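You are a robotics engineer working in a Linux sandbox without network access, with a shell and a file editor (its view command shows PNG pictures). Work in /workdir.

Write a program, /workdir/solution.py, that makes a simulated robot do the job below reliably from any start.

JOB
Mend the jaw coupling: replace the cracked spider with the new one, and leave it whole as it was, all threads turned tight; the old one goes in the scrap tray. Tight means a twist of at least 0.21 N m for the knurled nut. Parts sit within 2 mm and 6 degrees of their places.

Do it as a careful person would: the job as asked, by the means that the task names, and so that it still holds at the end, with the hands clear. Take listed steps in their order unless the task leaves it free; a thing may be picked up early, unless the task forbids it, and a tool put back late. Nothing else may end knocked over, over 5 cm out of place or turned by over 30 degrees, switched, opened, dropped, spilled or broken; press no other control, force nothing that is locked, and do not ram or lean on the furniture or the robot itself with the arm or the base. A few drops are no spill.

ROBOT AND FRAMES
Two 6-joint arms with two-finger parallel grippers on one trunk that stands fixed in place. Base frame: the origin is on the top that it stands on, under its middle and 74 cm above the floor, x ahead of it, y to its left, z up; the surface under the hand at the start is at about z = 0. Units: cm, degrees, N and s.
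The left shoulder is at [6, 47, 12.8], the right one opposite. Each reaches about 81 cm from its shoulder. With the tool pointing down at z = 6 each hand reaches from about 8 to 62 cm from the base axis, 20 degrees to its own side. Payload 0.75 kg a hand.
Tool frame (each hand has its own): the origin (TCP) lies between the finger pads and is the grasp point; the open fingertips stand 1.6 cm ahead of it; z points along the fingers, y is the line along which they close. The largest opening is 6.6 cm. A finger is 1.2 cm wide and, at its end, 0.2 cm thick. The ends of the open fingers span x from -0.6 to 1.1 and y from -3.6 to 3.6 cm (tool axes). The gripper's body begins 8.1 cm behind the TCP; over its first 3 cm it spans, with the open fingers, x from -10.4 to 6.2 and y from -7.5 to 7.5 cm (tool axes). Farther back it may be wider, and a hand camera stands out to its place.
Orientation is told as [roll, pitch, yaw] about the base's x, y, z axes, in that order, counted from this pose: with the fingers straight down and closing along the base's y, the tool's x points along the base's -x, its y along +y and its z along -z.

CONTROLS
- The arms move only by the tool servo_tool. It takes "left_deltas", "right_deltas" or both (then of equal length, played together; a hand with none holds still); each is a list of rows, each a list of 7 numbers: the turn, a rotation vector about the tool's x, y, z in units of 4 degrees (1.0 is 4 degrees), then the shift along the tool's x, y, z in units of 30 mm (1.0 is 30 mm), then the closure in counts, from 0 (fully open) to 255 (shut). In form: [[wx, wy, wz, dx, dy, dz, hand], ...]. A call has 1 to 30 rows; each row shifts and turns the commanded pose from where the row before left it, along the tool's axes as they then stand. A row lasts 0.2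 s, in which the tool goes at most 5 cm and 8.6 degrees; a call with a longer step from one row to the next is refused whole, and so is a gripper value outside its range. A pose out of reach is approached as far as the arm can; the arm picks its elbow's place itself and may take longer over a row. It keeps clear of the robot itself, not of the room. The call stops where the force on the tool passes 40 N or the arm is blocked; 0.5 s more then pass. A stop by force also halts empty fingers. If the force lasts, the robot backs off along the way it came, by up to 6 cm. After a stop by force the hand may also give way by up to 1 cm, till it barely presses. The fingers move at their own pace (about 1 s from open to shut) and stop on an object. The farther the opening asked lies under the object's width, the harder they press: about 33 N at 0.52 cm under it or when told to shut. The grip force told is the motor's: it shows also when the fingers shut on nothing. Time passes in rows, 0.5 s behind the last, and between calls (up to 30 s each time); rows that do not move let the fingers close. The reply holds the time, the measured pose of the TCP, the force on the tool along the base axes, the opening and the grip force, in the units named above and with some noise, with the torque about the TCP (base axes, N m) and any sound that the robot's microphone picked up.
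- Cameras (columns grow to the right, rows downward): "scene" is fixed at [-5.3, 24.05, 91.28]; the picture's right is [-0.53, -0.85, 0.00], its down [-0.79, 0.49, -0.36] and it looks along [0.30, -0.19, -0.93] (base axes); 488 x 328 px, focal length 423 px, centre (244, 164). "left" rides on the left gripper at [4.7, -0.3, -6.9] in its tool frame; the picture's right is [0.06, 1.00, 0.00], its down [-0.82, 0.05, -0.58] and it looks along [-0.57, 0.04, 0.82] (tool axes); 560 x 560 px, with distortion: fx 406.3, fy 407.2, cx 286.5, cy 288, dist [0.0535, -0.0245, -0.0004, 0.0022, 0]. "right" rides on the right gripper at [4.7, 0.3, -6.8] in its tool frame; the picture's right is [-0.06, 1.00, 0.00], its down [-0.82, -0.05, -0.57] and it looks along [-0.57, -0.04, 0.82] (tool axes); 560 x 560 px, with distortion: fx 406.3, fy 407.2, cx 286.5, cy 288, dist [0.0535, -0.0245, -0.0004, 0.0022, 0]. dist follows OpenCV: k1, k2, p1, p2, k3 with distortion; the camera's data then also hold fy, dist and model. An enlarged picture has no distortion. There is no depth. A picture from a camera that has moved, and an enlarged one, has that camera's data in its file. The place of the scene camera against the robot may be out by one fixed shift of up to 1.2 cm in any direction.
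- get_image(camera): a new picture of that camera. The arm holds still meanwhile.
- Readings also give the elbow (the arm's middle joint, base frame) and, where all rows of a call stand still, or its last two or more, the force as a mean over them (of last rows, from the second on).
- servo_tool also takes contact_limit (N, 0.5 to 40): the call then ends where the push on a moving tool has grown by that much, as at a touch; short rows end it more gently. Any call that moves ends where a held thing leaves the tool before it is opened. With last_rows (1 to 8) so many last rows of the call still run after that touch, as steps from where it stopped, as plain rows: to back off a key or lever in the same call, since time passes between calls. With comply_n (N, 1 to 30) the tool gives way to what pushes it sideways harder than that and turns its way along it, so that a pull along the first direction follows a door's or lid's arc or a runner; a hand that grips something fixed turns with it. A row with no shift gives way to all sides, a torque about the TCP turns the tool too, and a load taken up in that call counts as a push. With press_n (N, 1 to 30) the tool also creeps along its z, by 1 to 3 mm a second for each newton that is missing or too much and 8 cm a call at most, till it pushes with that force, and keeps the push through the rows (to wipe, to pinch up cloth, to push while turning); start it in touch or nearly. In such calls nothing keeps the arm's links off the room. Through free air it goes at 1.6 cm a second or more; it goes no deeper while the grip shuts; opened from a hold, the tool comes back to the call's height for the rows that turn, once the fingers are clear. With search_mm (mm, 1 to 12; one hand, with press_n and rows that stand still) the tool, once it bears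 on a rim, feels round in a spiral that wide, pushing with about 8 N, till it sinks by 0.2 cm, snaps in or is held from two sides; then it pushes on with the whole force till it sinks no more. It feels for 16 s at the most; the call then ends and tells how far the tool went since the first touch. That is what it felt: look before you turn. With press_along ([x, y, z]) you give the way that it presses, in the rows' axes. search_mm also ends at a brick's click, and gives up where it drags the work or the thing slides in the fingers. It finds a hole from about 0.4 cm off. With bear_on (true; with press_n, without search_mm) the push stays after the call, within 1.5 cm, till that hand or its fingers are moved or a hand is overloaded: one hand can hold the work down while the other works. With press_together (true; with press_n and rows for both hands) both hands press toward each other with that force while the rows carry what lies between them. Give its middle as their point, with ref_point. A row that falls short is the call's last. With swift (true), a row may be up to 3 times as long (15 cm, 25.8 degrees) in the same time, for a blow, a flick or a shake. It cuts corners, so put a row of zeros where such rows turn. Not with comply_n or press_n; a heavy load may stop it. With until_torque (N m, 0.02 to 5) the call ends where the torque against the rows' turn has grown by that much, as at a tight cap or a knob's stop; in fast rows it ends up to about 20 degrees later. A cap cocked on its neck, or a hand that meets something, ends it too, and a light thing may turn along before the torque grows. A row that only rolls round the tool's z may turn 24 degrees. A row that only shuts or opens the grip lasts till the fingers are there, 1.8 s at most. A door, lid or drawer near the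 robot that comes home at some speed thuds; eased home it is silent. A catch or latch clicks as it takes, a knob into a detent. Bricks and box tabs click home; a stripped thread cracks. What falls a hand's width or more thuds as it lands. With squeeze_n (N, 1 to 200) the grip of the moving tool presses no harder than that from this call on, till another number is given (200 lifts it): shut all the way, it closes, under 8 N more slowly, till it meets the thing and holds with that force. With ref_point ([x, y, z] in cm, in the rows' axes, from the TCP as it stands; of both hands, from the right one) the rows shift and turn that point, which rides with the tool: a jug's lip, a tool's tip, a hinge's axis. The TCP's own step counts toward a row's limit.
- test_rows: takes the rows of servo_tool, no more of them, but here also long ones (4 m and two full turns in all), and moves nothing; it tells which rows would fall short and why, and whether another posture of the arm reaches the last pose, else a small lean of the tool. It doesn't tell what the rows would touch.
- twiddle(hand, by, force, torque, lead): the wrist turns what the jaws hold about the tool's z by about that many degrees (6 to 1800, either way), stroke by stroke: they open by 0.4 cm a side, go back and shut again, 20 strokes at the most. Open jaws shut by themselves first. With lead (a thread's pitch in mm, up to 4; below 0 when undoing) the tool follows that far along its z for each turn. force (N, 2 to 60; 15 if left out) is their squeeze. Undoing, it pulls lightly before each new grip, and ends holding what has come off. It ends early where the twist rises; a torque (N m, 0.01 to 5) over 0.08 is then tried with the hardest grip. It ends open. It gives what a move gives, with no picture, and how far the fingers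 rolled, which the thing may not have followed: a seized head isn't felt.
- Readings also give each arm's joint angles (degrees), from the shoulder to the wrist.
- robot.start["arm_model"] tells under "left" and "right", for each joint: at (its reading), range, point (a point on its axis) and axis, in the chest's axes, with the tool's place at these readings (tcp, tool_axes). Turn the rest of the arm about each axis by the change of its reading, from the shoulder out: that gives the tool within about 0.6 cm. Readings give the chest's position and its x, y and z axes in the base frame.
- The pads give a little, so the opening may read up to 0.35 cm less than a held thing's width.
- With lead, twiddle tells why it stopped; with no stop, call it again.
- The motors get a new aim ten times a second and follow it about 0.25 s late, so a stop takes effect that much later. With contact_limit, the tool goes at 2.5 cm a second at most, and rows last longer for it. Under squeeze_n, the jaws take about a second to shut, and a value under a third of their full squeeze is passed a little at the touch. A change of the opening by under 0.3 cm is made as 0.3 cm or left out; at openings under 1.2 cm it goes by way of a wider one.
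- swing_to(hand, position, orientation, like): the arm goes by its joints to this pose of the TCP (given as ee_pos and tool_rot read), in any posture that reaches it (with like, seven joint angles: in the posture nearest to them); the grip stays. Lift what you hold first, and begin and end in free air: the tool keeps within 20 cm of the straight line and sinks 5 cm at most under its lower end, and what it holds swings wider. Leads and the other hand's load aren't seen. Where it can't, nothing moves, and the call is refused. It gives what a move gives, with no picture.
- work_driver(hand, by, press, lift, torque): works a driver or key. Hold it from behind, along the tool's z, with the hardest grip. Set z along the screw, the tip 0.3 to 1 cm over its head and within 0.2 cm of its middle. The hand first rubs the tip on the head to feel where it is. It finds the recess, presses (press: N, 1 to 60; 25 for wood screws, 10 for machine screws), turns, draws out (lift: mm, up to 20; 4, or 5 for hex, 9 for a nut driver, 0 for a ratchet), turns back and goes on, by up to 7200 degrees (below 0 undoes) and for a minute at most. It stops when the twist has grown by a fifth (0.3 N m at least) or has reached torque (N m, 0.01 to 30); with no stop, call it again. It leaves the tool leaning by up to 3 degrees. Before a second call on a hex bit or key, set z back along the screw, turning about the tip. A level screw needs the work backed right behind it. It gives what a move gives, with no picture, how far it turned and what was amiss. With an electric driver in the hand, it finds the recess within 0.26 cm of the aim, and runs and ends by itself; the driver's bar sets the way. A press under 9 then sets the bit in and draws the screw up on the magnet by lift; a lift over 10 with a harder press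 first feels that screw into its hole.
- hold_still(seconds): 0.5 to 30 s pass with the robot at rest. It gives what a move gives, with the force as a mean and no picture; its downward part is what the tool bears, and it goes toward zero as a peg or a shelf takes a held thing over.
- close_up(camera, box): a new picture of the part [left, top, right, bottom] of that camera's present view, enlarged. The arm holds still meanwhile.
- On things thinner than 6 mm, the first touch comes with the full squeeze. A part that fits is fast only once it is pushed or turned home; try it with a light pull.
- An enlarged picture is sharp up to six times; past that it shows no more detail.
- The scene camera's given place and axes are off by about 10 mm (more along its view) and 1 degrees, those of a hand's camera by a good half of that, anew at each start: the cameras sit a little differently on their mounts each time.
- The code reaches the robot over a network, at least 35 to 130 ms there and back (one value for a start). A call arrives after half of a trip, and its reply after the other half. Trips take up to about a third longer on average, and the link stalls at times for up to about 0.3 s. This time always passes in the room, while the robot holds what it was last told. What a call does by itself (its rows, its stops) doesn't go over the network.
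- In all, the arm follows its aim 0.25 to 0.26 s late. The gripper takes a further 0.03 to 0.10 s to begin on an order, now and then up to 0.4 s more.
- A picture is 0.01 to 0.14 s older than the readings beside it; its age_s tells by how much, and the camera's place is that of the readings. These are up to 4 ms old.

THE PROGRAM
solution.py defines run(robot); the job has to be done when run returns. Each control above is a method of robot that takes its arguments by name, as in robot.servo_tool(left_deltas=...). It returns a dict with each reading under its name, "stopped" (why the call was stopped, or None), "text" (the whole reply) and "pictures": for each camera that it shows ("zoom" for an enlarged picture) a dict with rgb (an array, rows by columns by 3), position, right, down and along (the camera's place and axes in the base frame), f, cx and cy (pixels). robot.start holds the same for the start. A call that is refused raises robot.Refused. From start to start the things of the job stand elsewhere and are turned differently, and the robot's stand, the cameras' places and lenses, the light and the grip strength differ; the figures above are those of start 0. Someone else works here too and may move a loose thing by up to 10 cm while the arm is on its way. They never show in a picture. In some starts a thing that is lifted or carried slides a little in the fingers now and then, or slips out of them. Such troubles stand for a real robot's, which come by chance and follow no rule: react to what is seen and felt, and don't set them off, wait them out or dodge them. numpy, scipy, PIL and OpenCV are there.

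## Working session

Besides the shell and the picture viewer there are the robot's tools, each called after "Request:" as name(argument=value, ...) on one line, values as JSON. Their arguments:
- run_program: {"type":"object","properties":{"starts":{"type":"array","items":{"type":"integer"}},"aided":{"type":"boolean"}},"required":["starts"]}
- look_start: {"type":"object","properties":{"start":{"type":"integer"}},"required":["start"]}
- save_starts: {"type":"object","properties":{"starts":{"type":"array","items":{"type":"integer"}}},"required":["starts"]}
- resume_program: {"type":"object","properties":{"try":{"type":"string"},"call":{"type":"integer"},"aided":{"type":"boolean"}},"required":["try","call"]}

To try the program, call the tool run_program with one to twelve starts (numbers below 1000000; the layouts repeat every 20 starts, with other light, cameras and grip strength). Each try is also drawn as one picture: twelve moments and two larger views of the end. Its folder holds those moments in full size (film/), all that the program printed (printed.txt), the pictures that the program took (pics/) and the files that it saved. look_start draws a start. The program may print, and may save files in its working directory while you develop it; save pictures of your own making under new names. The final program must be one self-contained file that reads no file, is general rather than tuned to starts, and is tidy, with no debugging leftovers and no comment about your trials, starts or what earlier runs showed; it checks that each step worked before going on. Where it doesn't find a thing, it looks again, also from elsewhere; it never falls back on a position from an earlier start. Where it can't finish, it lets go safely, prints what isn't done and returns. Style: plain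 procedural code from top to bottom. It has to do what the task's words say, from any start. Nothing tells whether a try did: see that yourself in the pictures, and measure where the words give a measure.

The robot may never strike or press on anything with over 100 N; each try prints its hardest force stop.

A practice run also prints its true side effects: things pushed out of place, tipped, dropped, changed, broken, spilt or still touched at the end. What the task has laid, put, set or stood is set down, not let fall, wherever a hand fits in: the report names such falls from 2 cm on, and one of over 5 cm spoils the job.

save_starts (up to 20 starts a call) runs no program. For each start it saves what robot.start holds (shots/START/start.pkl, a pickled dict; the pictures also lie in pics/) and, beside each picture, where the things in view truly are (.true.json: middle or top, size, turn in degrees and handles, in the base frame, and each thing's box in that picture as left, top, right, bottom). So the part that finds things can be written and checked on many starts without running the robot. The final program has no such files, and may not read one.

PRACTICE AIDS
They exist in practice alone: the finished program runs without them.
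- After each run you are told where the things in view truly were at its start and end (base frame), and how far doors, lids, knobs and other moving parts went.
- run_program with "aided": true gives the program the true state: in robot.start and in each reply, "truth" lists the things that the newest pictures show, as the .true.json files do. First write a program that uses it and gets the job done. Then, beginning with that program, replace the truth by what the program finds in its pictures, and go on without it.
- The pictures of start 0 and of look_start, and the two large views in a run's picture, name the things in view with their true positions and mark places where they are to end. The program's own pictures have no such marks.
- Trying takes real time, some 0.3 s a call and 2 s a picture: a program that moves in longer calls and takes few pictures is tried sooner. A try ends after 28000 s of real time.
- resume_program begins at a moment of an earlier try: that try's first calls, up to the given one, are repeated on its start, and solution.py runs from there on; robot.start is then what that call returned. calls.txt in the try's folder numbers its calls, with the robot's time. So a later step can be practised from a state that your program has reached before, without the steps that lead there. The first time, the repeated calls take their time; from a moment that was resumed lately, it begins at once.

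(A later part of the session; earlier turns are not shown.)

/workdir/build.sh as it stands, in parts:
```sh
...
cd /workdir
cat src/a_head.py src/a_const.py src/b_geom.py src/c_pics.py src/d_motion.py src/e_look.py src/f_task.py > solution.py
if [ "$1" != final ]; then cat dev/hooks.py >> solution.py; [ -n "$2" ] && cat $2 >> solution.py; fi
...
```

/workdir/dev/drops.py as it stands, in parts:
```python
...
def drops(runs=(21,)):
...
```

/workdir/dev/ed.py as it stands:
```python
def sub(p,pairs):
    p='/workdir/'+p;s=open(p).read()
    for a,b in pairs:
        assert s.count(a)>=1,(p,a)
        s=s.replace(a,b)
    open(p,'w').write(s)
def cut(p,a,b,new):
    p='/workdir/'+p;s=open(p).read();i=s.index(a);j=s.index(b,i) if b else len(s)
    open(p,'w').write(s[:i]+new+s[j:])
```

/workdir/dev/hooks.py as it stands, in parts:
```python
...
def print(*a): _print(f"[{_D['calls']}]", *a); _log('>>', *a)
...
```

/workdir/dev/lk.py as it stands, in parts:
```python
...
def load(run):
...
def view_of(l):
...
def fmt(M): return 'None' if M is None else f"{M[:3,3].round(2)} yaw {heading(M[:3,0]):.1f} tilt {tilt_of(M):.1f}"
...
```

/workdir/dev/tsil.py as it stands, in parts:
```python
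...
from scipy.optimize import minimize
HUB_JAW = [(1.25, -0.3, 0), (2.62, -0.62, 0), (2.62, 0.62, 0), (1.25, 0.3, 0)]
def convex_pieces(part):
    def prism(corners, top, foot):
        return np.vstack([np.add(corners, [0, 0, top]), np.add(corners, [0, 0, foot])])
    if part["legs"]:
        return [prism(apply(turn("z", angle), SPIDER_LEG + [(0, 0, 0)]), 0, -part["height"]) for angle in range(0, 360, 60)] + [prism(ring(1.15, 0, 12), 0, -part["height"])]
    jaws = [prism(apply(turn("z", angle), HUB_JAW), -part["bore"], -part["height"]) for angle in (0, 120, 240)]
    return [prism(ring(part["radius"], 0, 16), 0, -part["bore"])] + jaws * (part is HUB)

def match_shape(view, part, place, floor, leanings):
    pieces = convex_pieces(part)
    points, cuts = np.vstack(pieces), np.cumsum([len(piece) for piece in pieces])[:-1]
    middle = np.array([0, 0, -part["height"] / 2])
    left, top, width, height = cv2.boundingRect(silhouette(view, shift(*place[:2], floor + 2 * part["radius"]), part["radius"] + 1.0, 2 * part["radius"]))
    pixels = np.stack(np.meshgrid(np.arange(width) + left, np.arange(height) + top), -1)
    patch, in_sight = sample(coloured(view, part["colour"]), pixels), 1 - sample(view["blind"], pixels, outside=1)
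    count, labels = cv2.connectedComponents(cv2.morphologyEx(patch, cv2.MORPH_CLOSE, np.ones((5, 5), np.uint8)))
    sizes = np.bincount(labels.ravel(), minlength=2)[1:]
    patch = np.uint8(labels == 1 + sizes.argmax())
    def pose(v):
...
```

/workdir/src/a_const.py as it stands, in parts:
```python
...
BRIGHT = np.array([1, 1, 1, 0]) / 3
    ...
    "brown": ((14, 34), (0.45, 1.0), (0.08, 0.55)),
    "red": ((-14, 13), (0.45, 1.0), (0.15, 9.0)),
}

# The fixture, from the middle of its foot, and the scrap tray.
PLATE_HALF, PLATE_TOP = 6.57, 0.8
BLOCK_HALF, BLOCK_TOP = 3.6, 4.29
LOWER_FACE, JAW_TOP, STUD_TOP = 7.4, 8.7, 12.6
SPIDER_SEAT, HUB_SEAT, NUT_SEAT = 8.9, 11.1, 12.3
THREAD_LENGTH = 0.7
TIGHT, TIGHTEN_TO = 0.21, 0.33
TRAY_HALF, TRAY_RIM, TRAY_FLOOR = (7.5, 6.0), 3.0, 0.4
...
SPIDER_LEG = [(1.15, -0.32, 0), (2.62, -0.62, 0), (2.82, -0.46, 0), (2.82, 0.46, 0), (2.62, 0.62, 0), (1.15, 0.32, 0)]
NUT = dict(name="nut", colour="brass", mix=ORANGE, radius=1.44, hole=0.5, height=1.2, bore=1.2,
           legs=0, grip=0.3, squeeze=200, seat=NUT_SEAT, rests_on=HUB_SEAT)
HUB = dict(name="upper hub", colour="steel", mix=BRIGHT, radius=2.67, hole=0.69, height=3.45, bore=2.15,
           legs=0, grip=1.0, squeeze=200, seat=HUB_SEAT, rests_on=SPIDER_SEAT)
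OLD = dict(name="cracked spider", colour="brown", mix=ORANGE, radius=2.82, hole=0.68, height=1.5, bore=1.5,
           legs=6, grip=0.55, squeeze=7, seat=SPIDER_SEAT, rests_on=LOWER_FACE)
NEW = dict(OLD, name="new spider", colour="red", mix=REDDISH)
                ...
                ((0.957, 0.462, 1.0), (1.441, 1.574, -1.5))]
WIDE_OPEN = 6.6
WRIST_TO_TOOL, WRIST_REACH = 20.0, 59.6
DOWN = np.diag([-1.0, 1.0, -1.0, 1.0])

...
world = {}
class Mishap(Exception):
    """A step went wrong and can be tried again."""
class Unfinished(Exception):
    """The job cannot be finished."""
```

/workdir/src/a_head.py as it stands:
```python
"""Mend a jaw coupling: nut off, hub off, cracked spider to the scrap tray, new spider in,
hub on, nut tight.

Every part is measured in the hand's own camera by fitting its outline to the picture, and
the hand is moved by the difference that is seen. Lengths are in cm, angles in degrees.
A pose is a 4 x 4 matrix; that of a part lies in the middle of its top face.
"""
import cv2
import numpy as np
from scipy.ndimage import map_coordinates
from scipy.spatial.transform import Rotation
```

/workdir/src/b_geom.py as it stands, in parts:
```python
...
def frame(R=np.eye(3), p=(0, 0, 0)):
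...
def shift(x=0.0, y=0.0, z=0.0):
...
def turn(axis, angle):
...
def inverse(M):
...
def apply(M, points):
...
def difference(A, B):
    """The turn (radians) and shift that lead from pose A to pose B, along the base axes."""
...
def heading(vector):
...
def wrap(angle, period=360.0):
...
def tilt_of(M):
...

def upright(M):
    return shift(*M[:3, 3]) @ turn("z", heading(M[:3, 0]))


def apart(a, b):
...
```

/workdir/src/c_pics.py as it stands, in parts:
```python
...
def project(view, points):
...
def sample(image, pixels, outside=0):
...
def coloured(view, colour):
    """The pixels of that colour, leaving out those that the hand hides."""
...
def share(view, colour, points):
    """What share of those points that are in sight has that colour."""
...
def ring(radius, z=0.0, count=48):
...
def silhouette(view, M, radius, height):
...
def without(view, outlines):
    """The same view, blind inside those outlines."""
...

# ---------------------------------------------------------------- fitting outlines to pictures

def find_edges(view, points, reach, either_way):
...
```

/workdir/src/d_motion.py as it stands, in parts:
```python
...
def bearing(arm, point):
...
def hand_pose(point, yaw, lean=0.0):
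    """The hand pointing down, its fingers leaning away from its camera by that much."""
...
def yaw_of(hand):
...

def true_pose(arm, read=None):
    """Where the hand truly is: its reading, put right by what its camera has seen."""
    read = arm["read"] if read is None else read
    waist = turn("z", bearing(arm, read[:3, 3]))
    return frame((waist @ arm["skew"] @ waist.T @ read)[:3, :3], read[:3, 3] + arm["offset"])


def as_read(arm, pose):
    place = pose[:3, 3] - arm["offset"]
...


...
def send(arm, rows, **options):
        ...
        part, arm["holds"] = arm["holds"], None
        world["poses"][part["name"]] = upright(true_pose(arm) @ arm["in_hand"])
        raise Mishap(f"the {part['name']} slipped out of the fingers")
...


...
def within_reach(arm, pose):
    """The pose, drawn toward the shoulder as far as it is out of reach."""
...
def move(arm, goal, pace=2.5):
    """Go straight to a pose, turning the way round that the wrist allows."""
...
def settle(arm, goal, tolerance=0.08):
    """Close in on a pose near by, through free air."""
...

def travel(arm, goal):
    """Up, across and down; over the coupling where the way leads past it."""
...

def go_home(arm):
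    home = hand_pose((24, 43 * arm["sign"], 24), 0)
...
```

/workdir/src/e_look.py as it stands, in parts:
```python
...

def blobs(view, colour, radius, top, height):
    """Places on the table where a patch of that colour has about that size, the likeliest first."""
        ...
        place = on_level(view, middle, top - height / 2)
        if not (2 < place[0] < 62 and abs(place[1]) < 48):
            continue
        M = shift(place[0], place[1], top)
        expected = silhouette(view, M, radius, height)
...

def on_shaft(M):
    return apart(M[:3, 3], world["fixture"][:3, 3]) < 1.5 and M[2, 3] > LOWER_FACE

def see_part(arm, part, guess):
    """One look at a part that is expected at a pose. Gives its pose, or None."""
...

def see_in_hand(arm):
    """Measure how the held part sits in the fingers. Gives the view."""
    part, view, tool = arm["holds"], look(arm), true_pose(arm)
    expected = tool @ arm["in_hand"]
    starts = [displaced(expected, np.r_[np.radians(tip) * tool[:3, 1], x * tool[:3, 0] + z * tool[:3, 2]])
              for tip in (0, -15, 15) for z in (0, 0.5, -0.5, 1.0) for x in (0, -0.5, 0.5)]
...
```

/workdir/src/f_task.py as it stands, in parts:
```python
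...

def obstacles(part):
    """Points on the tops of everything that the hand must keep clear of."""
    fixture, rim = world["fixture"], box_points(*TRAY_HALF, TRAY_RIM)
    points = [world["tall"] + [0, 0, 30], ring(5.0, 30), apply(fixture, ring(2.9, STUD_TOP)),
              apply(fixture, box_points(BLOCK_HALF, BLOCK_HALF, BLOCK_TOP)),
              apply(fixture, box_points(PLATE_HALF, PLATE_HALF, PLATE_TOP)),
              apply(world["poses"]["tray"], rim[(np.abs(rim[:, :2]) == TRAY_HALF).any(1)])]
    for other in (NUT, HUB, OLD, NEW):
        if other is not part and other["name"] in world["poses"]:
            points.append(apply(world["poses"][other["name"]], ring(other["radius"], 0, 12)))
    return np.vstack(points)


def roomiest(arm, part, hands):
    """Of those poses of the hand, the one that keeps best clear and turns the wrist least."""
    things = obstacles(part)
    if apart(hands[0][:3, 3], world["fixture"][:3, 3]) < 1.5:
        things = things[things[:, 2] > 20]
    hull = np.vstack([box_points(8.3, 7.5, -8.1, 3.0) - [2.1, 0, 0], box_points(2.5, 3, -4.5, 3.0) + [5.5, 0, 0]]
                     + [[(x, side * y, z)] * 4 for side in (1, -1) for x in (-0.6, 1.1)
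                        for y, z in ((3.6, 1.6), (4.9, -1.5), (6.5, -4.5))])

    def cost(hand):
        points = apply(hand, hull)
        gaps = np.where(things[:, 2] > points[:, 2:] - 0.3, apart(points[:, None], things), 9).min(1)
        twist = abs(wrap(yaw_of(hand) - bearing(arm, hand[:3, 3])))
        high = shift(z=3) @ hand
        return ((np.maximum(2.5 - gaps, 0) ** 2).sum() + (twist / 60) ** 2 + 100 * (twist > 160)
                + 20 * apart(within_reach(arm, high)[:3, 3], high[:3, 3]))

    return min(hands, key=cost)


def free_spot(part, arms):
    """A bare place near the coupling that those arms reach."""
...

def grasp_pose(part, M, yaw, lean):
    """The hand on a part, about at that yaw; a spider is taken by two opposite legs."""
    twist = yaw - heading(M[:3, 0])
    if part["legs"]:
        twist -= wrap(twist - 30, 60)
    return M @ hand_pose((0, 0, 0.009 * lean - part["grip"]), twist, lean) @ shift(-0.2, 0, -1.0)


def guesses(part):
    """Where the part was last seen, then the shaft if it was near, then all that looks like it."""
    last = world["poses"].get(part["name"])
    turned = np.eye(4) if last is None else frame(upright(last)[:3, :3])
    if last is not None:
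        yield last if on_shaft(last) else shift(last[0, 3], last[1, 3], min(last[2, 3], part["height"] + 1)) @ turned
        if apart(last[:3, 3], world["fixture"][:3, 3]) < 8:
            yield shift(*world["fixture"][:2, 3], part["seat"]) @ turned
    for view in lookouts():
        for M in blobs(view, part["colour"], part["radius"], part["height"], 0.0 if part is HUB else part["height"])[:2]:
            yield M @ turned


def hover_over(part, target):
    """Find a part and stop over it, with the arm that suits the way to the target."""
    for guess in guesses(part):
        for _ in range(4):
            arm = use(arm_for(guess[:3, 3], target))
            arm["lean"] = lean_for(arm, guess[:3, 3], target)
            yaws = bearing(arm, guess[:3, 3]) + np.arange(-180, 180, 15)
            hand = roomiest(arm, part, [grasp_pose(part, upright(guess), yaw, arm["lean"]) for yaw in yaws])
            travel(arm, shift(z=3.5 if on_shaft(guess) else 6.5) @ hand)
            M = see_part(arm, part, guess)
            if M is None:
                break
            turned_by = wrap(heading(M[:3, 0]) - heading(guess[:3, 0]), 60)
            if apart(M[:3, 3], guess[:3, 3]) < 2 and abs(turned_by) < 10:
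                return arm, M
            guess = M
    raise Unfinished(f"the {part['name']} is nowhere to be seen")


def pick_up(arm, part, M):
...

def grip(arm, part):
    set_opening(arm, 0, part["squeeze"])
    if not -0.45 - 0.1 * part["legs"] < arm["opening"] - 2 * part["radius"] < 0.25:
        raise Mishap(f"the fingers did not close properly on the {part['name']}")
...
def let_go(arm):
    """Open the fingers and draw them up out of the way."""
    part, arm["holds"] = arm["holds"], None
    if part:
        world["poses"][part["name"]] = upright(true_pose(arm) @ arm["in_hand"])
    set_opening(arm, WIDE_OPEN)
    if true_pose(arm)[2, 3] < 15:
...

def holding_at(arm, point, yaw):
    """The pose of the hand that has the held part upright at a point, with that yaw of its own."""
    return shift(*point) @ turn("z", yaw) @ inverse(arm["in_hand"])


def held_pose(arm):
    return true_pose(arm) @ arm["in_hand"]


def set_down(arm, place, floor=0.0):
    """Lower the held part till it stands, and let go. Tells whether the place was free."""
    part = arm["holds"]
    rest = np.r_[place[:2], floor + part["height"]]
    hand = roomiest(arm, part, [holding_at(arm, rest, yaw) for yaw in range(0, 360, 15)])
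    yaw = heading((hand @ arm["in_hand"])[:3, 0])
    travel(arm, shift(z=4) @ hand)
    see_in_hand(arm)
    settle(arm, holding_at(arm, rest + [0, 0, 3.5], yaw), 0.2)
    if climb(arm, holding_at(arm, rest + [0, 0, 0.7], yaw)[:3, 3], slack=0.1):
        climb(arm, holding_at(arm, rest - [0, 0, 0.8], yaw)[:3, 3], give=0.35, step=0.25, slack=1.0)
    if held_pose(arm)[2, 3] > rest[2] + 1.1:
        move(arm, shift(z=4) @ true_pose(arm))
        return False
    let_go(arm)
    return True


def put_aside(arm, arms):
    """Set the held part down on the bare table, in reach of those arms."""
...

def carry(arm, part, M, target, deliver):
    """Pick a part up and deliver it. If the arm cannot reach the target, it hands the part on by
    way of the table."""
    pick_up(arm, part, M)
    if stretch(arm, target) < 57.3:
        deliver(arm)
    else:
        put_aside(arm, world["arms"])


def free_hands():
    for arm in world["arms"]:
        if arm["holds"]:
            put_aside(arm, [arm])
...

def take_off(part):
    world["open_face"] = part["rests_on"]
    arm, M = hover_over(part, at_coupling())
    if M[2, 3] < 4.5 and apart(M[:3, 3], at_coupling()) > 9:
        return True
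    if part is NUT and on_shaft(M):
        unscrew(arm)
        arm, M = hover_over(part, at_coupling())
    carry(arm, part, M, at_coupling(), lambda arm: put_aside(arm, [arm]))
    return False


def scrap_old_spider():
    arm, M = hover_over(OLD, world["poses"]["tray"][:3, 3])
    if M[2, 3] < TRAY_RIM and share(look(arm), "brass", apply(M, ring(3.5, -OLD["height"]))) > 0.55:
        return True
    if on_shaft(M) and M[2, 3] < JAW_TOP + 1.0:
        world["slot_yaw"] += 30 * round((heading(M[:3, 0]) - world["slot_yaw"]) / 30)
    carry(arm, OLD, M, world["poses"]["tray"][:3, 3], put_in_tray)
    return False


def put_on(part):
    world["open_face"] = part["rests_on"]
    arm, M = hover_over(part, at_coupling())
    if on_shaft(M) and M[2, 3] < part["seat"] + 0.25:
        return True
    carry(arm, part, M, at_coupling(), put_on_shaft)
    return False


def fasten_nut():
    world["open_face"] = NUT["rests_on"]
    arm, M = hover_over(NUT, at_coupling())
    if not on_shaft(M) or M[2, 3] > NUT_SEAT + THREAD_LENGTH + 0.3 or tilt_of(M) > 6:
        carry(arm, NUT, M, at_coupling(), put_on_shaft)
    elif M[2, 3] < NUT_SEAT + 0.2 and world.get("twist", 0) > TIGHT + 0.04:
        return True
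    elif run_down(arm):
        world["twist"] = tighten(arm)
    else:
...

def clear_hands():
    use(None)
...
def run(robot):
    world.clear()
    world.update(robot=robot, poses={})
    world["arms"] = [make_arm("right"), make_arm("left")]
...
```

View /workdir/pics/t2.png

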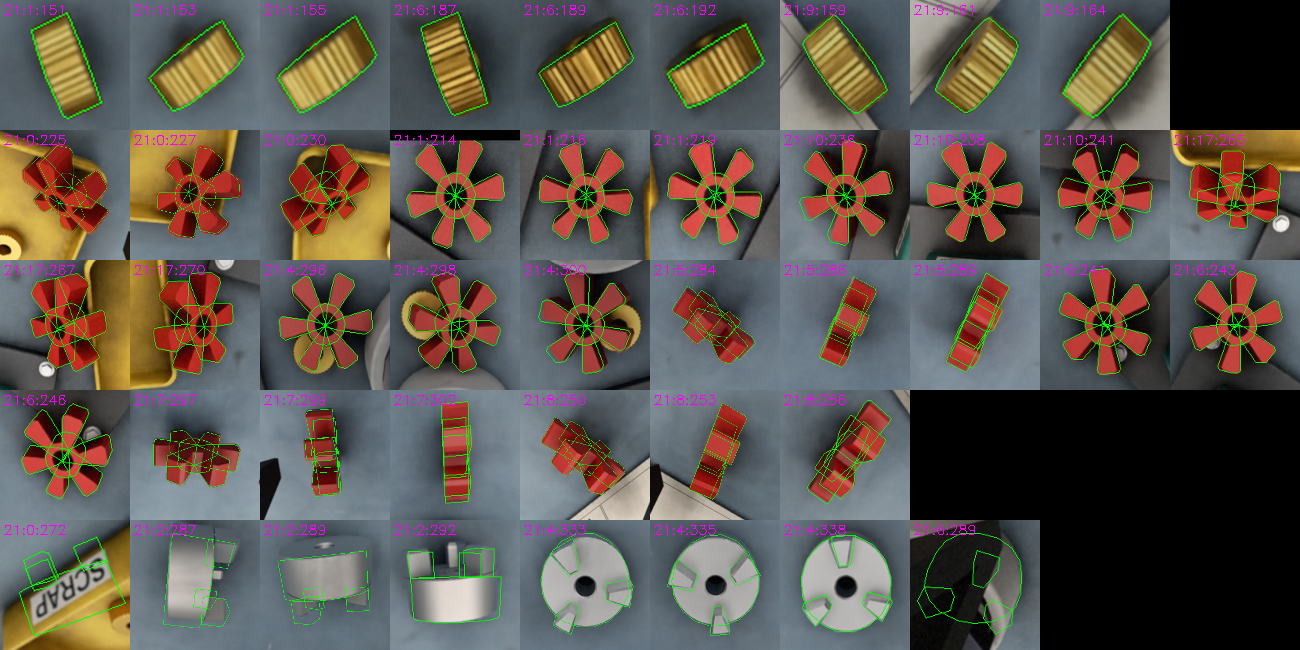

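```bash
cd /workdir && cp -r src dev/src_before_tumble && python - <<'E'
exec(open('dev/ed.py').read())
sub('src/a_head.py',[("from scipy.ndimage import map_coordinates\n","from scipy.ndimage import map_coordinates\nfrom scipy.optimize import minimize\n")])
sub('src/a_const.py',[
('''    "red": ((-14, 13), (0.45, 1.0), (0.15, 9.0)),
''','''    "red": ((-14, 13), (0.45, 1.0), (0.15, 9.0)),
    "dark": ((0, 360), (0.0, 1.0), (0.0, 0.25)),
'''),
('NUT = dict(name="nut"','HUB_JAW = [(1.25, -0.3, 0), (2.62, -0.62, 0), (2.62, 0.62, 0), (1.25, 0.3, 0)]\nNUT = dict(name="nut"'),
("WIDE_OPEN = 6.6\n","WIDE_OPEN = 6.6\nLEAN_LIMITS = (-40, 45)\n"),
])
sub('src/b_geom.py',[
('''def upright(M):''','''def tumbled(M):
    return tilt_of(M) > 12


def turned_over(part, M):
    return M @ shift(z=-part["bore"]) @ turn("x", 180)


def upright(M):'''),
])
sub('src/c_pics.py',[
('''# ---------------------------------------------------------------- fitting outlines to pictures
''','''def convex_pieces(part):
    """The corners of the prisms that a part is made of."""
    def prism(corners, top, foot):
        return np.vstack([np.add(corners, [0, 0, -top]), np.add(corners, [0, 0, -foot])])

    pieces = [prism(ring(1.15 if part["legs"] else part["radius"], 0, 16), 0, part["bore"])]
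    pieces += [prism(apply(turn("z", 60 * leg), SPIDER_LEG), 0, part["height"]) for leg in range(part["legs"])]
    if part is HUB:
        pieces += [prism(apply(turn("z", angle), HUB_JAW), part["bore"], part["height"]) for angle in (0, 120, 240)]
    return pieces


def lowest(part, M):
    return apply(M, np.vstack(convex_pieces(part)))[:, 2].min()


# ---------------------------------------------------------------- fitting outlines to pictures
'''),
])
open('src/c_pics.py','a').write('''

def match_shape(view, part, place, floor):
    """The pose, tilted in any way, in which a part about on that floor best covers the patch of its
    colour that is seen toward a place. Gives the pose and how well the two overlap."""
    pieces, eye, size = convex_pieces(part), view["camera"][:3, 3], 2 * part["radius"]
    corners, cuts = np.vstack(pieces), np.cumsum([len(piece) for piece in pieces])[:-1]
    window = silhouette(view, shift(place[0], place[1], floor + size), part["radius"] + 1.0, size)
    left, top, width, height = np.clip(cv2.boundingRect(window), -600, 700)
    pixels = np.stack(np.meshgrid(np.arange(width) + left, np.arange(height) + top), -1)
    in_sight = 1 - sample(view["blind"], pixels, outside=1)
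    _, labels = cv2.connectedComponents(cv2.morphologyEx(sample(coloured(view, part["colour"]), pixels),
                                                         cv2.MORPH_CLOSE, np.ones((5, 5), np.uint8)))
    patch = np.uint8(labels == 1 + np.bincount(labels.ravel(), minlength=2)[1:].argmax())

    def pose(values):
        M = frame(Rotation.from_euler("ZYZ", values[3:], degrees=True).as_matrix()) @ shift(z=part["height"] / 2)
        z = floor + abs(values[2]) - apply(M, corners)[:, 2].min()
        return shift(*(eye + (place + [values[0], values[1], 0] - eye) * (z - eye[2]) / (place[2] - eye[2]))) @ M

    def mismatch(values):
        drawn = np.zeros_like(patch)
        for piece in np.split(np.int32(8 * (project(view, apply(pose(values), corners)) - [left, top])), cuts):
            cv2.fillConvexPoly(drawn, cv2.convexHull(piece), 1, shift=3)
        either = max(np.count_nonzero(drawn & in_sight | patch), 0.8 * np.count_nonzero(drawn), 1)
        return 1 - np.count_nonzero(drawn & patch) / either + 0.04 * abs(values[2])

    def refine(values, tries):
        simplex = values + np.vstack([np.zeros(6), np.diag([0.3, 0.3, 0.4, 15, 12, 12])])
        return minimize(mismatch, values, method="Nelder-Mead", options=dict(initial_simplex=simplex, maxfev=tries))

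    tilts, spins = ((20, 90, 160), (0, 40, 80)) if part is HUB else ((20, 50, 90), (0, 30))
    rough = sorted((refine(np.array([0.0, 0, 0, toward, tilt, spin]), 50) for toward in range(0, 360, 45)
                    for tilt in tilts for spin in spins), key=lambda result: result.fun)
    best = min((refine(refine(result.x, 200).x, 200) for result in rough[:6]), key=lambda result: result.fun)
    return pose(best.x), 1 - best.fun
''')
E
cat > dev/trough.py <<'E'
exec(open('/workdir/dev/drops.py').read().split("if __name__=='__main__':\n    D=")[0])
def rough(v,M):
    out=[]
    for r in (1.6,2.0,2.3):
        px=project(v,apply(M,ring(r,0,120)));b=sample(v['channels']@BRIGHT,px);ok=sample(v['blind'],px,1)==0
        d=np.abs(b-(np.roll(b,2)+np.roll(b,-2))/2)[ok&np.roll(ok,2)&np.roll(ok,-2)]
        out.append(np.sort(d)[-4]/np.median(b) if len(d)>20 else 0)
    return np.round(out,3)
for k,l,t in drops():
    if l['dropped']=='upper hub' and t and t['tilt']==180:
        arm,v=view_of(l);c=np.array(t['centre'])
        M=fit_part(v,HUB,list(scattered(shift(c[0],c[1],2.15),0.5,3)),False)
        M2=fit_part(v,HUB,list(scattered(shift(c[0],c[1],3.45),0.5,3)),False)
        print(k,fmt(M),'|',fmt(M2),None if M is None else rough(v,M))
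    if l['dropped']=='nut' and t and t['centre'][2]==1.0:
        arm,v=view_of(l)
        bs=blobs(v,'dark',NUT['hole'],1.6,0)
        M=fit_part(v,NUT,[s for b in bs[:3] for s in scattered(b,0.5)],False)
        print(k,len(bs),[b[:2,3].round(1) for b in bs[:3]],fmt(M),t['centre'])
al=[]
for d in sorted(glob.glob('/workdir/runs/01[89]_*')):
    r,s=d.split('/')[-1].split('_start')
    if s=='36': continue
    for c,l in load(f'{int(r)}:{s}').items():
        if l.get('part')=='upper hub' and l.get('result') is not None and l['result'][2,3]<5:
            arm,v=view_of(l);al.append(rough(v,l['result']))
al=np.array(al);print(len(al),al.max(0),np.percentile(al,90,axis=0))
E
python dev/trough.py
```

```text
21:0:181 2 [array([38. , -1.7]), array([26.4, 23.7])] [26.45 23.7   1.54] yaw 0.0 tilt 0.7 [26.5, 22.9, 1.0]
21:0:183 1 [array([26.2, 23.5])] [26.17 23.58  1.84] yaw 0.0 tilt 2.3 [26.5, 22.9, 1.0]
21:0:186 2 [array([26.6, 23.5]), array([29.2,  4.9])] [26.56 23.49  1.49] yaw -0.0 tilt 0.6 [26.5, 22.9, 1.0]
21:0:270 [ 0.18 22.74  2.21] yaw -0.0 tilt 2.1 | [ 0.18 22.74  2.21] yaw -0.0 tilt 2.1 [0.179 0.33  0.337]
21:0:272 [ 0.02 22.8   2.12] yaw -0.0 tilt 0.3 | [ 0.02 22.81  2.12] yaw -0.0 tilt 0.3 [0.169 0.222 0.337]
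21:0:275 [ 0.16 22.53  2.14] yaw -0.0 tilt 1.3 | [ 0.16 22.53  2.15] yaw -0.0 tilt 1.2 [0.155 0.215 0.217]
21:3:210 2 [array([29.4, 22.5]), array([23.6, 11.9])] [29.48 22.51  1.45] yaw 0.0 tilt 0.3 [29.2, 21.8, 1.0]
21:3:212 1 [array([29.3, 22.4])] [29.21 22.38  1.78] yaw 0.0 tilt 2.0 [29.2, 21.8, 1.0]
21:3:215 3 [array([18.7, -8.5]), array([29.6, 22.4]), array([29.9, 24. ])] [29.59 22.39  1.56] yaw -0.0 tilt 1.1 [29.2, 21.8, 1.0]
21:4:333 [ 15.24 -16.62   2.07] yaw -0.0 tilt 1.1 | [ 15.24 -16.62   2.07] yaw -0.0 tilt 1.1 [0.244 0.176 0.242]
21:4:335 [ 15.29 -16.57   2.15] yaw -0.0 tilt 1.3 | [ 15.29 -16.57   2.16] yaw -0.0 tilt 1.2 [0.14  0.195 0.229]
21:4:338 [ 15.18 -16.56   2.11] yaw -0.0 tilt 1.8 | [ 15.18 -16.56   2.13] yaw -0.0 tilt 1.8 [0.221 0.247 0.281]
21:6:286 [-2.09 11.34  2.22] yaw 0.0 tilt 1.0 | [-2.09 11.34  2.25] yaw 0.0 tilt 1.2 [0.177 0.218 0.248]
21:6:289 [-2.02 11.24  2.2 ] yaw -0.0 tilt 1.6 | [-2.02 11.24  2.21] yaw -0.0 tilt 1.5 [0.263 0.278 0.284]
21:6:292 [-2.05 11.3   2.25] yaw -0.0 tilt 1.1 | [-2.05 11.3   2.27] yaw -0.0 tilt 1.3 [0.251 0.26  0.274]
54 [inf inf inf] [0.0434 0.0497 0.0557]/workdir/dev/trough.py:7: RuntimeWarning: divide by zero encountered in scalar divide
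  out.append(np.sort(d)[-4]/np.median(b) if len(d)>20 else 0)
```

```bash
cd /workdir && grep -h "see_part -> upper hub" runs/01[789]_*/printed.txt | python -c "
import sys,re,numpy as np
z=[]
for l in sys.stdin:
    m=re.search(r'\[ *(-?[\d.]+) +(-?[\d.]+) +(-?[\d.]+) *\] yaw.*TRUE \[.*, (.*)\] ',l)
    if m and float(m[4])<3: z.append(float(m[3]))
print(len(z),np.percentile(z,[0,2,10,50,90,100]))"; grep -h "see_part -> n" runs/01[789]_*/printed.txt | python -c "
import sys,re,numpy as np
z=[]
for l in sys.stdin:
    m=re.search(r'\[ *(-?[\d.]+) +(-?[\d.]+) +(-?[\d.]+) *\] yaw.*tilt ([\d.]+) TRUE \[.*, (.*)\] ',l)
    if m: z.append(float(m[4]))
print(len(z),np.percentile(z,[50,90,99,99.9,100]))"
```

```text
113 [3.23 3.28 3.32 3.45 3.56 3.67]
1161 [0.6   1.2   2.7   3.736 3.8  ]
```

```bash
cd /workdir && python - <<'E'
exec(open('dev/ed.py').read())
# ---- motion
sub('src/d_motion.py',[
('''def true_pose(arm, read=None):
    """Where the hand truly is: its reading, put right by what its camera has seen."""
    read = arm["read"] if read is None else read
    waist''','''def lean_of(hand):
    return heading(-hand[2, 2::-2])


def true_pose(arm):
    """Where the hand truly is: its reading, put right by what its camera has seen."""
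    read = arm["read"]
    waist'''),
('''def as_read(arm, pose):''','''def held_pose(arm):
    return true_pose(arm) @ arm["in_hand"]


def as_read(arm, pose):'''),
('upright(true_pose(arm) @ arm["in_hand"])','upright(held_pose(arm))'),
])
cut('src/d_motion.py','def travel(arm, goal):','def go_home','''def straightened(hand):
    """The hand with no more lean than it can travel with."""
    return hand @ turn("y", np.clip(lean_of(hand), -8, 22) - lean_of(hand)).T


def travel(arm, goal):
    """Up, across and down; over the coupling where the way leads past it."""
    now = true_pose(arm)
    hanging = now[2, 3] + 0.4 - lowest(arm["holds"], held_pose(arm)) if arm["holds"] else 0.0
    way = np.linspace(now[:3, 3], goal[:3, 3], 40)
    floor = TRAY_RIM + 2.0
    if "fixture" not in world or apart(way, world["fixture"][:3, 3]).min() < 11:
        floor = STUD_TOP + 1.0
    level = max(floor + max(hanging, 1.8), min(now[2, 3], goal[2, 3]))
    if apart(now[:3, 3], goal[:3, 3]) > 2.5 or abs(wrap(yaw_of(goal) - yaw_of(now))) > 20:
        start = shift(z=max(max(level, goal[2, 3]) + 0.5 - now[2, 3], 0)) @ straightened(now)
        end = shift(z=max(max(level, min(now[2, 3], 20)) - goal[2, 3], 0)) @ straightened(goal)
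        if not np.allclose(start, now, atol=[0.05, 0.05, 0.05, 1.2]):
            move(arm, start)
        if not np.allclose(end, goal, atol=[0.05, 0.05, 0.05, 0.7]):
            move(arm, end)
    move(arm, goal)


''')
# ---- look
sub('src/e_look.py',[
('''        if not (2 < place[0] < 62 and abs(place[1]) < 48):
            continue
''','''        if not (-12 < place[0] < 64 and abs(place[1]) < 64) or any(apart(place, foot) < r for foot, r in robot_feet()):
            continue
'''),
('''def blobs(view''','''def robot_feet():
    """The middle and radius of the scene camera's post and of each arm's base."""
    return [(np.zeros(3), 5.0)] + [(arm["shoulder"], 10.0) for arm in world["arms"]]


def blobs(view'''),
])
cut('src/e_look.py','def see_part(arm, part, guess):','def see_in_hand','''def fit_on_shaft(view, part, guess):
    stud = silhouette(view, world["fixture"] @ shift(z=STUD_TOP), 0.5, STUD_TOP - SPIDER_SEAT)
    heights = np.arange(part["seat"], STUD_TOP + part["bore"] + 0.5, 0.7) - guess[2, 3]
    starts = [guess] + [shift(z=z) @ guess for z in heights] + list(scattered(guess, 0.5))
    M = fit_part(without(view, [stud]) if part["legs"] else view, part, spun(part, starts), aloft=True)
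    return None if M is None or part is HUB and M[2, 3] < SPIDER_SEAT else M


def fit_lying(view, part, guess):
    """A part that lies flat, or nearly. In the yellow tray the nut is found by its hole, and a hub
    that is too low lies on its top face."""
    starts = [guess] if tilt_of(guess) < 35 and not on_shaft(guess) else []
    for top in (part["height"], part["height"] + PLATE_TOP):
        places = blobs(view, part["colour"], part["radius"], top, 0.0 if part is HUB else 0.7)[:2]
        if part is NUT:
            places += blobs(view, "dark", NUT["hole"], top, 0.0)[:3]
        starts += [start for place in places for start in scattered(place @ frame(upright(guess)[:3, :3]), 0.5)]
    M = fit_part(view, part, spun(part, starts), aloft=False)
    if M is None or part is not HUB:
        return M
    return None if on_shaft(M) else turned_over(HUB, M) if M[2, 3] < HUB["height"] - 0.45 else M


def fit_tumbled(view, part):
    """A part in any pose, on the table or on top of the coupling."""
    matches = []
    for floor in (0.0, world["open_face"]):
        for blob in blobs(view, part["colour"], part["radius"], floor + part["radius"], part["radius"])[:2]:
            if (floor > 0) == (apart(blob[:3, 3], world["fixture"][:3, 3]) < BLOCK_HALF):
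                matches.append(match_shape(view, part, blob[:3, 3] - [0, 0, part["radius"] / 2], floor))
    M, overlap = max(matches, key=lambda match: match[1], default=(None, 0.0))
    return M if overlap > 0.78 else None


def see_part(arm, part, guess):
    """One look at a part that is expected at a pose. Gives its pose, or None.
    Nut and spider look the same from both faces, so they keep the side up that the guess has."""
    view, M = look(arm), None
    face_up = turned_over(part, guess) if guess[2, 2] < 0 else guess
    if on_shaft(guess):
        view = anchor(arm, view, world["open_face"])
        M = fit_on_shaft(view, part, face_up)
    if M is None:
        M = fit_lying(view, part, face_up)
    if M is None:
        M = fit_tumbled(view, part)
    if M is None:
        return None
    if part is not HUB and M[:3, 2] @ guess[:3, 2] < -0.3:
        M = turned_over(part, M)
    world["poses"][part["name"]] = M
    return M


''')
sub('src/e_look.py',[('''def on_shaft(M):''','''def spun(part, starts):
    return [start @ turn("z", angle) for start in starts for angle in ((0, 20, 40) if part["legs"] else (0,))]


def on_shaft(M):'''),
('''    expected = tool @ arm["in_hand"]
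''','''    expected = held_pose(arm)
''')])
# ---- task
cut('src/f_task.py','def obstacles(part):','def free_spot','''def obstacles(part):
    """Points on the tops of everything that the hand must keep clear of."""
    fixture, rim = world["fixture"], box_points(*TRAY_HALF, TRAY_RIM)
    points = [world["tall"] + [0, 0, 30], apply(fixture, ring(0.4, STUD_TOP, 6)),
              apply(fixture, ring(2.9, max(world["open_face"], SPIDER_SEAT))),
              apply(fixture, box_points(BLOCK_HALF, BLOCK_HALF, BLOCK_TOP)),
              apply(fixture, box_points(PLATE_HALF, PLATE_HALF, PLATE_TOP)),
              apply(world["poses"]["tray"], rim[(np.abs(rim[:, :2]) == TRAY_HALF).any(1)])]
    points += [apply(shift(*foot[:2]), ring(radius, 30)) for foot, radius in robot_feet()]
    for other in (NUT, HUB, OLD, NEW):
        if other is not part and other["name"] in world["poses"]:
            points.append(apply(world["poses"][other["name"]], ring(other["radius"], 0, 12)))
    return np.vstack(points)


def awkwardness(arm, part, hands):
    """For each of those poses of the hand: how near it comes to things, how far it turns the wrist
    and how far it is out of reach."""
    things, costs = obstacles(part), []
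    if apart(hands[0][:3, 3], at_coupling()) < 1.5:
        things = things[things[:, 2] > 20]
    hull = np.vstack([box_points(8.3, 7.5, -8.1, 3.0) - [2.1, 0, 0], box_points(2.5, 3, -4.5, 3.0) + [5.5, 0, 0]]
                     + [[(x, side * y, z)] * 4 for side in (1, -1) for x in (-0.6, 1.1)
                        for y, z in ((3.6, 1.6), (4.9, -1.5), (6.5, -4.5))])
    for hand in hands:
        points, high = apply(hand, hull), shift(z=3) @ hand
        gaps = np.where(things[:, 2] > points[:, 2:] - 0.3, apart(points[:, None], things), 9).min(1)
        twist = abs(wrap(yaw_of(hand) - bearing(arm, hand[:3, 3])))
        costs.append((np.maximum(2.5 - gaps, 0) ** 2).sum() + (twist / 60) ** 2 + 100 * (twist > 160)
                     + 20 * apart(within_reach(arm, high)[:3, 3], high[:3, 3]))
    return np.array(costs)


''')
cut('src/f_task.py','def grasp_pose','def grip(arm','''def grasp_pose(part, M, yaw, lean):
    """The hand on a part, about at that yaw. A spider is taken by two opposite legs, and a part that
    has tumbled across its level diameter."""
    if tumbled(M):
        middle = apply(M, [0, 0, -part["bore"] / 2])
        middle[2] = max(middle[2], lowest(part, M) + 1.0)
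        if 30 < tilt_of(M) < 150:
            yaw -= wrap(yaw - heading(M[:3, 2]), 180)
        return hand_pose(middle, yaw, lean) @ shift(-0.2, 0, -1.0)
    twist = yaw - heading(M[:3, 0])
    if part["legs"]:
        twist -= wrap(twist - 30, 60)
    return M @ hand_pose((0, 0, 0.009 * abs(lean) - part["grip"]), twist, lean) @ shift(-0.2, 0, -1.0)


def excess_lean(in_hand):
    """How much farther than it can the hand would have to lean to have a part upright."""
    lean = lean_of(inverse(in_hand))
    return lean - np.clip(lean, *LEAN_LIMITS)


def choose_grasp(arm, part, M, usual_lean):
    """The roomiest grasp. The hand leans otherwise than usual only where that is needed, to keep
    clear of something or to turn a tumbled part upright."""
    M = M if tumbled(M) else upright(M)
    leans = (0, -20, LEAN_LIMITS[0], 30) if tumbled(M) else (usual_lean, 30, -20)
    hands = [grasp_pose(part, M, yaw, lean) for lean in leans for yaw in bearing(arm, M[:3, 3]) + np.arange(-180, 180, 15)]
    if tumbled(M):
        faults = [(max(abs(excess_lean(inverse(hand) @ M)) - 30, 0) / 10) ** 2 + (lean_of(hand) / 30) ** 2
                  + 100 * (M[:3, 2] @ hand[:3, 1]) ** 2 for hand in hands]
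    else:
        faults = [20 * (abs(lean_of(hand) - usual_lean) > 1) for hand in hands]
    return hands[np.argmin(awkwardness(arm, part, hands) + faults)]


def guesses(part):
    """Where the part was last seen, the shaft if it was near, all that looks like it, and the tray."""
    last = world["poses"].get(part["name"])
    turned = np.eye(4) if last is None else frame(upright(last)[:3, :3])
    if last is not None:
        yield last if on_shaft(last) or tumbled(last) else shift(*last[:2, 3], min(last[2, 3], part["height"] + 1)) @ turned
        if apart(last[:3, 3], at_coupling()) < 8:
            yield shift(*at_coupling()[:2], part["seat"]) @ turned
    for number, view in enumerate(lookouts()):
        for M in blobs(view, part["colour"], part["radius"], part["height"], 0.0 if part is HUB else part["height"])[:2]:
            yield M @ turned
        if number in (0, 4):
            yield shift(*world["poses"]["tray"][:2, 3], TRAY_RIM + 3) @ turned


def hover_over(part, target):
    """Find a part and stop over it, with the arm that suits the way to the target."""
    for guess in guesses(part):
        for _ in range(5):
            arm = use(arm_for(guess[:3, 3], target))
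            hand = choose_grasp(arm, part, guess, lean_for(arm, guess[:3, 3], target))
            arm["lean"], above = lean_of(hand), 3.5 if on_shaft(guess) else 6.5
            if apart(guess[:3, 3], at_coupling()) < 9 and not on_shaft(guess):
                above = max(above, STUD_TOP + 3.4 - hand[2, 3])
            travel(arm, shift(z=above) @ hand)
            M = see_part(arm, part, guess)
            if M is None:
                break
            if tumbled(M):
                as_guessed = tumbled(guess) and M[:3, 2] @ guess[:3, 2] > 0.95
            else:
                as_guessed = not tumbled(guess) and abs(wrap(heading(M[:3, 0]) - heading(guess[:3, 0]), 60)) < 10
            if as_guessed and apart(M[:3, 3], guess[:3, 3]) < 2:
                return arm, M
            guess = M
    raise Unfinished(f"the {part['name']} is nowhere to be seen")


def pick_up(arm, part, M):
    yaw = yaw_of(true_pose(arm))
    for above in (part["radius"] + 0.8 if tumbled(M) else part["grip"] + 1.4, 0, 0, 0):
        goal = shift(z=above) @ grasp_pose(part, M, yaw, arm["lean"])
        if above == 0 and true_pose(arm)[2, 3] > goal[2, 3] + 1:
            settle(arm, shift(z=true_pose(arm)[2, 3] - goal[2, 3]) @ goal, 0.15)
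            if not climb(arm, goal[:3, 3], step=0.7):
                raise Mishap(f"the fingers met something beside the {part['name']}")
        settle(arm, goal, 0.2 if above else 0.1)
        if above == 0 and tumbled(M):
            break
        seen = see_part(arm, part, M)
        if seen is None or apart(seen[:3, 3], M[:3, 3]) > 1.5 or seen[:3, 2] @ M[:3, 2] < 0.9:
            raise Mishap(f"the {part['name']} is no longer where it was")
        M = seen
        error = difference(true_pose(arm), grasp_pose(part, M, yaw, arm["lean"]))
        if above == 0 and np.linalg.norm(error[3:] * [1, 1, 0.6]) < 0.15:
            break
    grip(arm, part, 1.3 if tumbled(M) else 0.45)
    if part["legs"] and not tumbled(M):
        M = M @ turn("z", 60 * round((yaw_of(true_pose(arm)) + 90 - heading(M[:3, 0])) / 60))
    arm["holds"], arm["in_hand"] = part, inverse(true_pose(arm)) @ M
    arm["in_hand"][1, 3] = 0
    if not on_shaft(M):
        move(arm, shift(z=4) @ true_pose(arm), pace=1.0)
    elif not lift_to(arm, STUD_TOP + 0.8 + M[2, 3] - lowest(part, M)):
        let_go(arm)
        raise Mishap(f"the {part['name']} does not come off")


''')
sub('src/f_task.py',[
('''def grip(arm, part):
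    set_opening(arm, 0, part["squeeze"])
    if not -0.45 - 0.1 * part["legs"] < arm''','''def grip(arm, part, short_by=0.45):
    set_opening(arm, 0, part["squeeze"])
    if not -short_by - 0.1 * part["legs"] < arm'''),
('''    """Open the fingers and draw them up out of the way."""
    part, arm["holds"] = arm["holds"], None
    if part:
        world["poses"][part["name"]] = upright(true_pose(arm) @ arm["in_hand"])
''','''    """Open the fingers and draw them up out of the way. A part that only leans comes to lie flat."""
    part, arm["holds"] = arm["holds"], None
    if part:
        M = held_pose(arm)
        world["poses"][part["name"]] = M if tilt_of(M) > 65 else upright(M)
'''),
])
cut('src/f_task.py','def holding_at','def put_aside','''def holding_at(arm, point, yaw):
    """The pose of the hand that has the held part at a point, with that yaw of its own, and as
    upright as the hand can lean."""
    hand = turn("z", yaw) @ frame(arm["in_hand"][:3, :3].T) @ turn("y", excess_lean(arm["in_hand"]))
    return shift(*(point - apply(hand, arm["in_hand"][:3, 3]))) @ hand


def set_down(arm, place, floor=0.0):
    """Lower the held part till it stands, and let go. Tells whether the place was free."""
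    part, yaws = arm["holds"], np.arange(0, 360, 15)
    attitude = holding_at(arm, np.zeros(3), 0) @ arm["in_hand"]
    rest = np.r_[place[:2], floor - lowest(part, attitude)]
    yaw = yaws[awkwardness(arm, part, [holding_at(arm, rest, yaw) for yaw in yaws]).argmin()]
    travel(arm, holding_at(arm, rest + [0, 0, 4], yaw))
    if not tumbled(attitude):
        see_in_hand(arm)
    settle(arm, holding_at(arm, rest + [0, 0, 3.5], yaw), 0.2)
    if climb(arm, holding_at(arm, rest + [0, 0, 0.7], yaw)[:3, 3], slack=0.1):
        climb(arm, holding_at(arm, rest - [0, 0, 0.8], yaw)[:3, 3], give=0.35, step=0.25, slack=1.0)
    if held_pose(arm)[2, 3] > rest[2] + 1.1:
        move(arm, shift(z=4) @ true_pose(arm))
        return False
    let_go(arm)
    return True


''')
cut('src/f_task.py','def carry','def free_hands','''def carry(arm, part, M, target, deliver):
    """Pick a part up and deliver it. If the arm cannot reach the target, or holds the part in an
    awkward way, it goes by way of the table."""
    pick_up(arm, part, M)
    if stretch(arm, target) > 57.3:
        put_aside(arm, world["arms"])
    elif tumbled(M) or not -1 < arm["lean"] < 20:
        put_aside(arm, [arm])
    else:
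        deliver(arm)


''')
cut('src/f_task.py','def take_off','def clear_hands','''def take_off(part):
    world["open_face"] = part["rests_on"]
    arm, M = hover_over(part, at_coupling())
    if min(apart(M[:3, 3], place) for place in (at_coupling(), world["poses"]["tray"][:3, 3])) > 9:
        return True
    if part is NUT and on_shaft(M) and M[2, 3] > NUT_SEAT - 0.4:
        unscrew(arm)
        arm, M = hover_over(part, at_coupling())
    carry(arm, part, M, at_coupling(), lambda arm: put_aside(arm, [arm]))
    return False


def scrap_old_spider():
    arm, M = hover_over(OLD, world["poses"]["tray"][:3, 3])
    around = apply(M, ring(3.5, -OLD["height"]))
    if M[2, 3] < TRAY_RIM and not tumbled(M) and share(look(arm), "brass", around) > 0.55:
        return True
    if on_shaft(M) and M[2, 3] < JAW_TOP + 1.0:
        world["slot_yaw"] += 30 * round((heading(M[:3, 0]) - world["slot_yaw"]) / 30)
    carry(arm, OLD, M, world["poses"]["tray"][:3, 3], put_in_tray)
    return False


def put_on(part):
    world["open_face"] = part["rests_on"]
    arm, M = hover_over(part, at_coupling())
    if on_shaft(M) and M[2, 3] < part["seat"] + 0.25 and not tumbled(M):
        return True
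    carry(arm, part, M, at_coupling(), put_on_shaft)
    return False


def fasten_nut():
    """A nut that drops on to the hub before it is turned has not taken the thread: it is upside down."""
    world["open_face"] = NUT["rests_on"]
    arm, M = hover_over(NUT, at_coupling())
    if not on_shaft(M) or M[2, 3] > NUT_SEAT + THREAD_LENGTH + 0.3 or tilt_of(M) > 6:
        world.pop("twist", None)
        carry(arm, NUT, M, at_coupling(), put_on_shaft)
    elif M[2, 3] < NUT_SEAT + 0.3 and "twist" not in world:
        world["poses"][NUT["name"]] = turned_over(NUT, M)
    elif M[2, 3] < NUT_SEAT + 0.2 and world["twist"] > TIGHT + 0.04:
        return True
    else:
        world["twist"] = 0.0
        if run_down(arm):
            world["twist"] = tighten(arm)
        else:
            unscrew(arm)
            del world["twist"]
            arm, M = hover_over(NUT, at_coupling())
            carry(arm, NUT, M, at_coupling(), put_on_shaft)
    return False


''')
sub('src/f_task.py',[('world.update(robot=robot, poses={})','world.update(robot=robot, poses={}, open_face=HUB_SEAT)')])
E
cat > dev/tgeom.py <<'E'
exec(open('/workdir/dev/lk.py').read().split("if __name__")[0])
for lean in (-40,0,18,45,140): 
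    h=hand_pose((0,0,0),33,lean);print(lean,round(lean_of(h),1),round(lean_of(straightened(h)),1),round(yaw_of(straightened(h)),1))
for part in (NUT,HUB):
  for M in (turned_over(part,shift(20,0,part['bore'])), shift(20,0,part['radius'])@turn('z',40)@turn('y',90), shift(20,0,1.2)):
    for lean in (-40,-20,0,30):
      for yaw in (40,220):
        hand=grasp_pose(part,M,yaw,lean);arm=dict(in_hand=inverse(hand)@M)
        H=holding_at(arm,np.zeros(3),10);A=H@arm['in_hand']
        if part is NUT: print(f"tilt {tilt_of(M):.0f} lean {lean} yaw {yaw} z {hand[2,3]:.2f} excess {excess_lean(arm['in_hand']):.0f} -> lean {lean_of(H):.0f} tilt {tilt_of(A):.0f} at {A[:3,3].round(2)} low {lowest(part,A):.2f}")
E
python dev/tgeom.py
```

```text
-40 -40.0 -8.0 33.0
0 -0.0 -0.0 33.0
18 18.0 18.0 33.0
45 45.0 22.0 33.0
140 140.0 22.0 33.0
tilt 180 lean -40 yaw 40 z 1.64 excess 95 -> lean 45 tilt 95 at [0. 0. 0.] low -1.43
tilt 180 lean -40 yaw 220 z 1.64 excess 95 -> lean 45 tilt 95 at [0. 0. 0.] low -1.43
tilt 180 lean -20 yaw 40 z 1.87 excess 115 -> lean 45 tilt 115 at [0. 0. 0.] low -1.30
tilt 180 lean -20 yaw 220 z 1.87 excess 115 -> lean 45 tilt 115 at [0. 0. 0.] low -1.30
tilt 180 lean 0 yaw 40 z 2.00 excess -140 -> lean -40 tilt 140 at [0. 0. 0.] low -0.92
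tilt 180 lean 0 yaw 220 z 2.00 excess 135 -> lean 45 tilt 135 at [0. 0. 0.] low -1.01
tilt 180 lean 30 yaw 40 z 1.97 excess -110 -> lean -40 tilt 110 at [0. 0. 0.] low -1.35
tilt 180 lean 30 yaw 220 z 1.97 excess -110 -> lean -40 tilt 110 at [0. 0. 0.] low -1.35
tilt 90 lean -40 yaw 40 z 2.08 excess 5 -> lean 45 tilt 5 at [0. 0. 0.] low -1.32
tilt 90 lean -40 yaw 220 z 2.08 excess -90 -> lean -40 tilt 90 at [0. 0. 0.] low -1.44
tilt 90 lean -20 yaw 40 z 2.31 excess 25 -> lean 45 tilt 25 at [0. 0. 0.] low -1.70
tilt 90 lean -20 yaw 220 z 2.31 excess -70 -> lean -40 tilt 70 at [0. 0. 0.] low -1.76
tilt 90 lean 0 yaw 40 z 2.44 excess 45 -> lean 45 tilt 45 at [0. 0. 0.] low -1.87
tilt 90 lean 0 yaw 220 z 2.44 excess -50 -> lean -40 tilt 50 at [-0.  0.  0.] low -1.87
tilt 90 lean 30 yaw 40 z 2.41 excess 75 -> lean 45 tilt 75 at [0. 0. 0.] low -1.70
tilt 90 lean 30 yaw 220 z 2.41 excess -20 -> lean -40 tilt 20 at [-0.  0.  0.] low -1.62
tilt 0 lean -40 yaw 40 z 1.90 excess 0 -> lean -40 tilt 0 at [0. 0. 0.] low -1.20
tilt 0 lean -40 yaw 220 z 1.90 excess 0 -> lean -40 tilt 0 at [0. 0. 0.] low -1.20
tilt 0 lean -20 yaw 40 z 1.95 excess 0 -> lean -20 tilt 0 at [0. 0. 0.] low -1.20
tilt 0 lean -20 yaw 220 z 1.95 excess 0 -> lean -20 tilt 0 at [0. 0. 0.] low -1.20
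tilt 0 lean 0 yaw 40 z 1.90 excess 0 -> lean -0 tilt 0 at [0. 0. 0.] low -1.20
tilt 0 lean 0 yaw 220 z 1.90 excess 0 -> lean -0 tilt 0 at [0. 0. 0.] low -1.20
tilt 0 lean 30 yaw 40 z 2.14 excess 0 -> lean 30 tilt 0 at [0. 0. 0.] low -1.20
tilt 0 lean 30 yaw 220 z 2.14 excess 0 -> lean 30 tilt 0 at [0. 0. 0.] low -1.20
```

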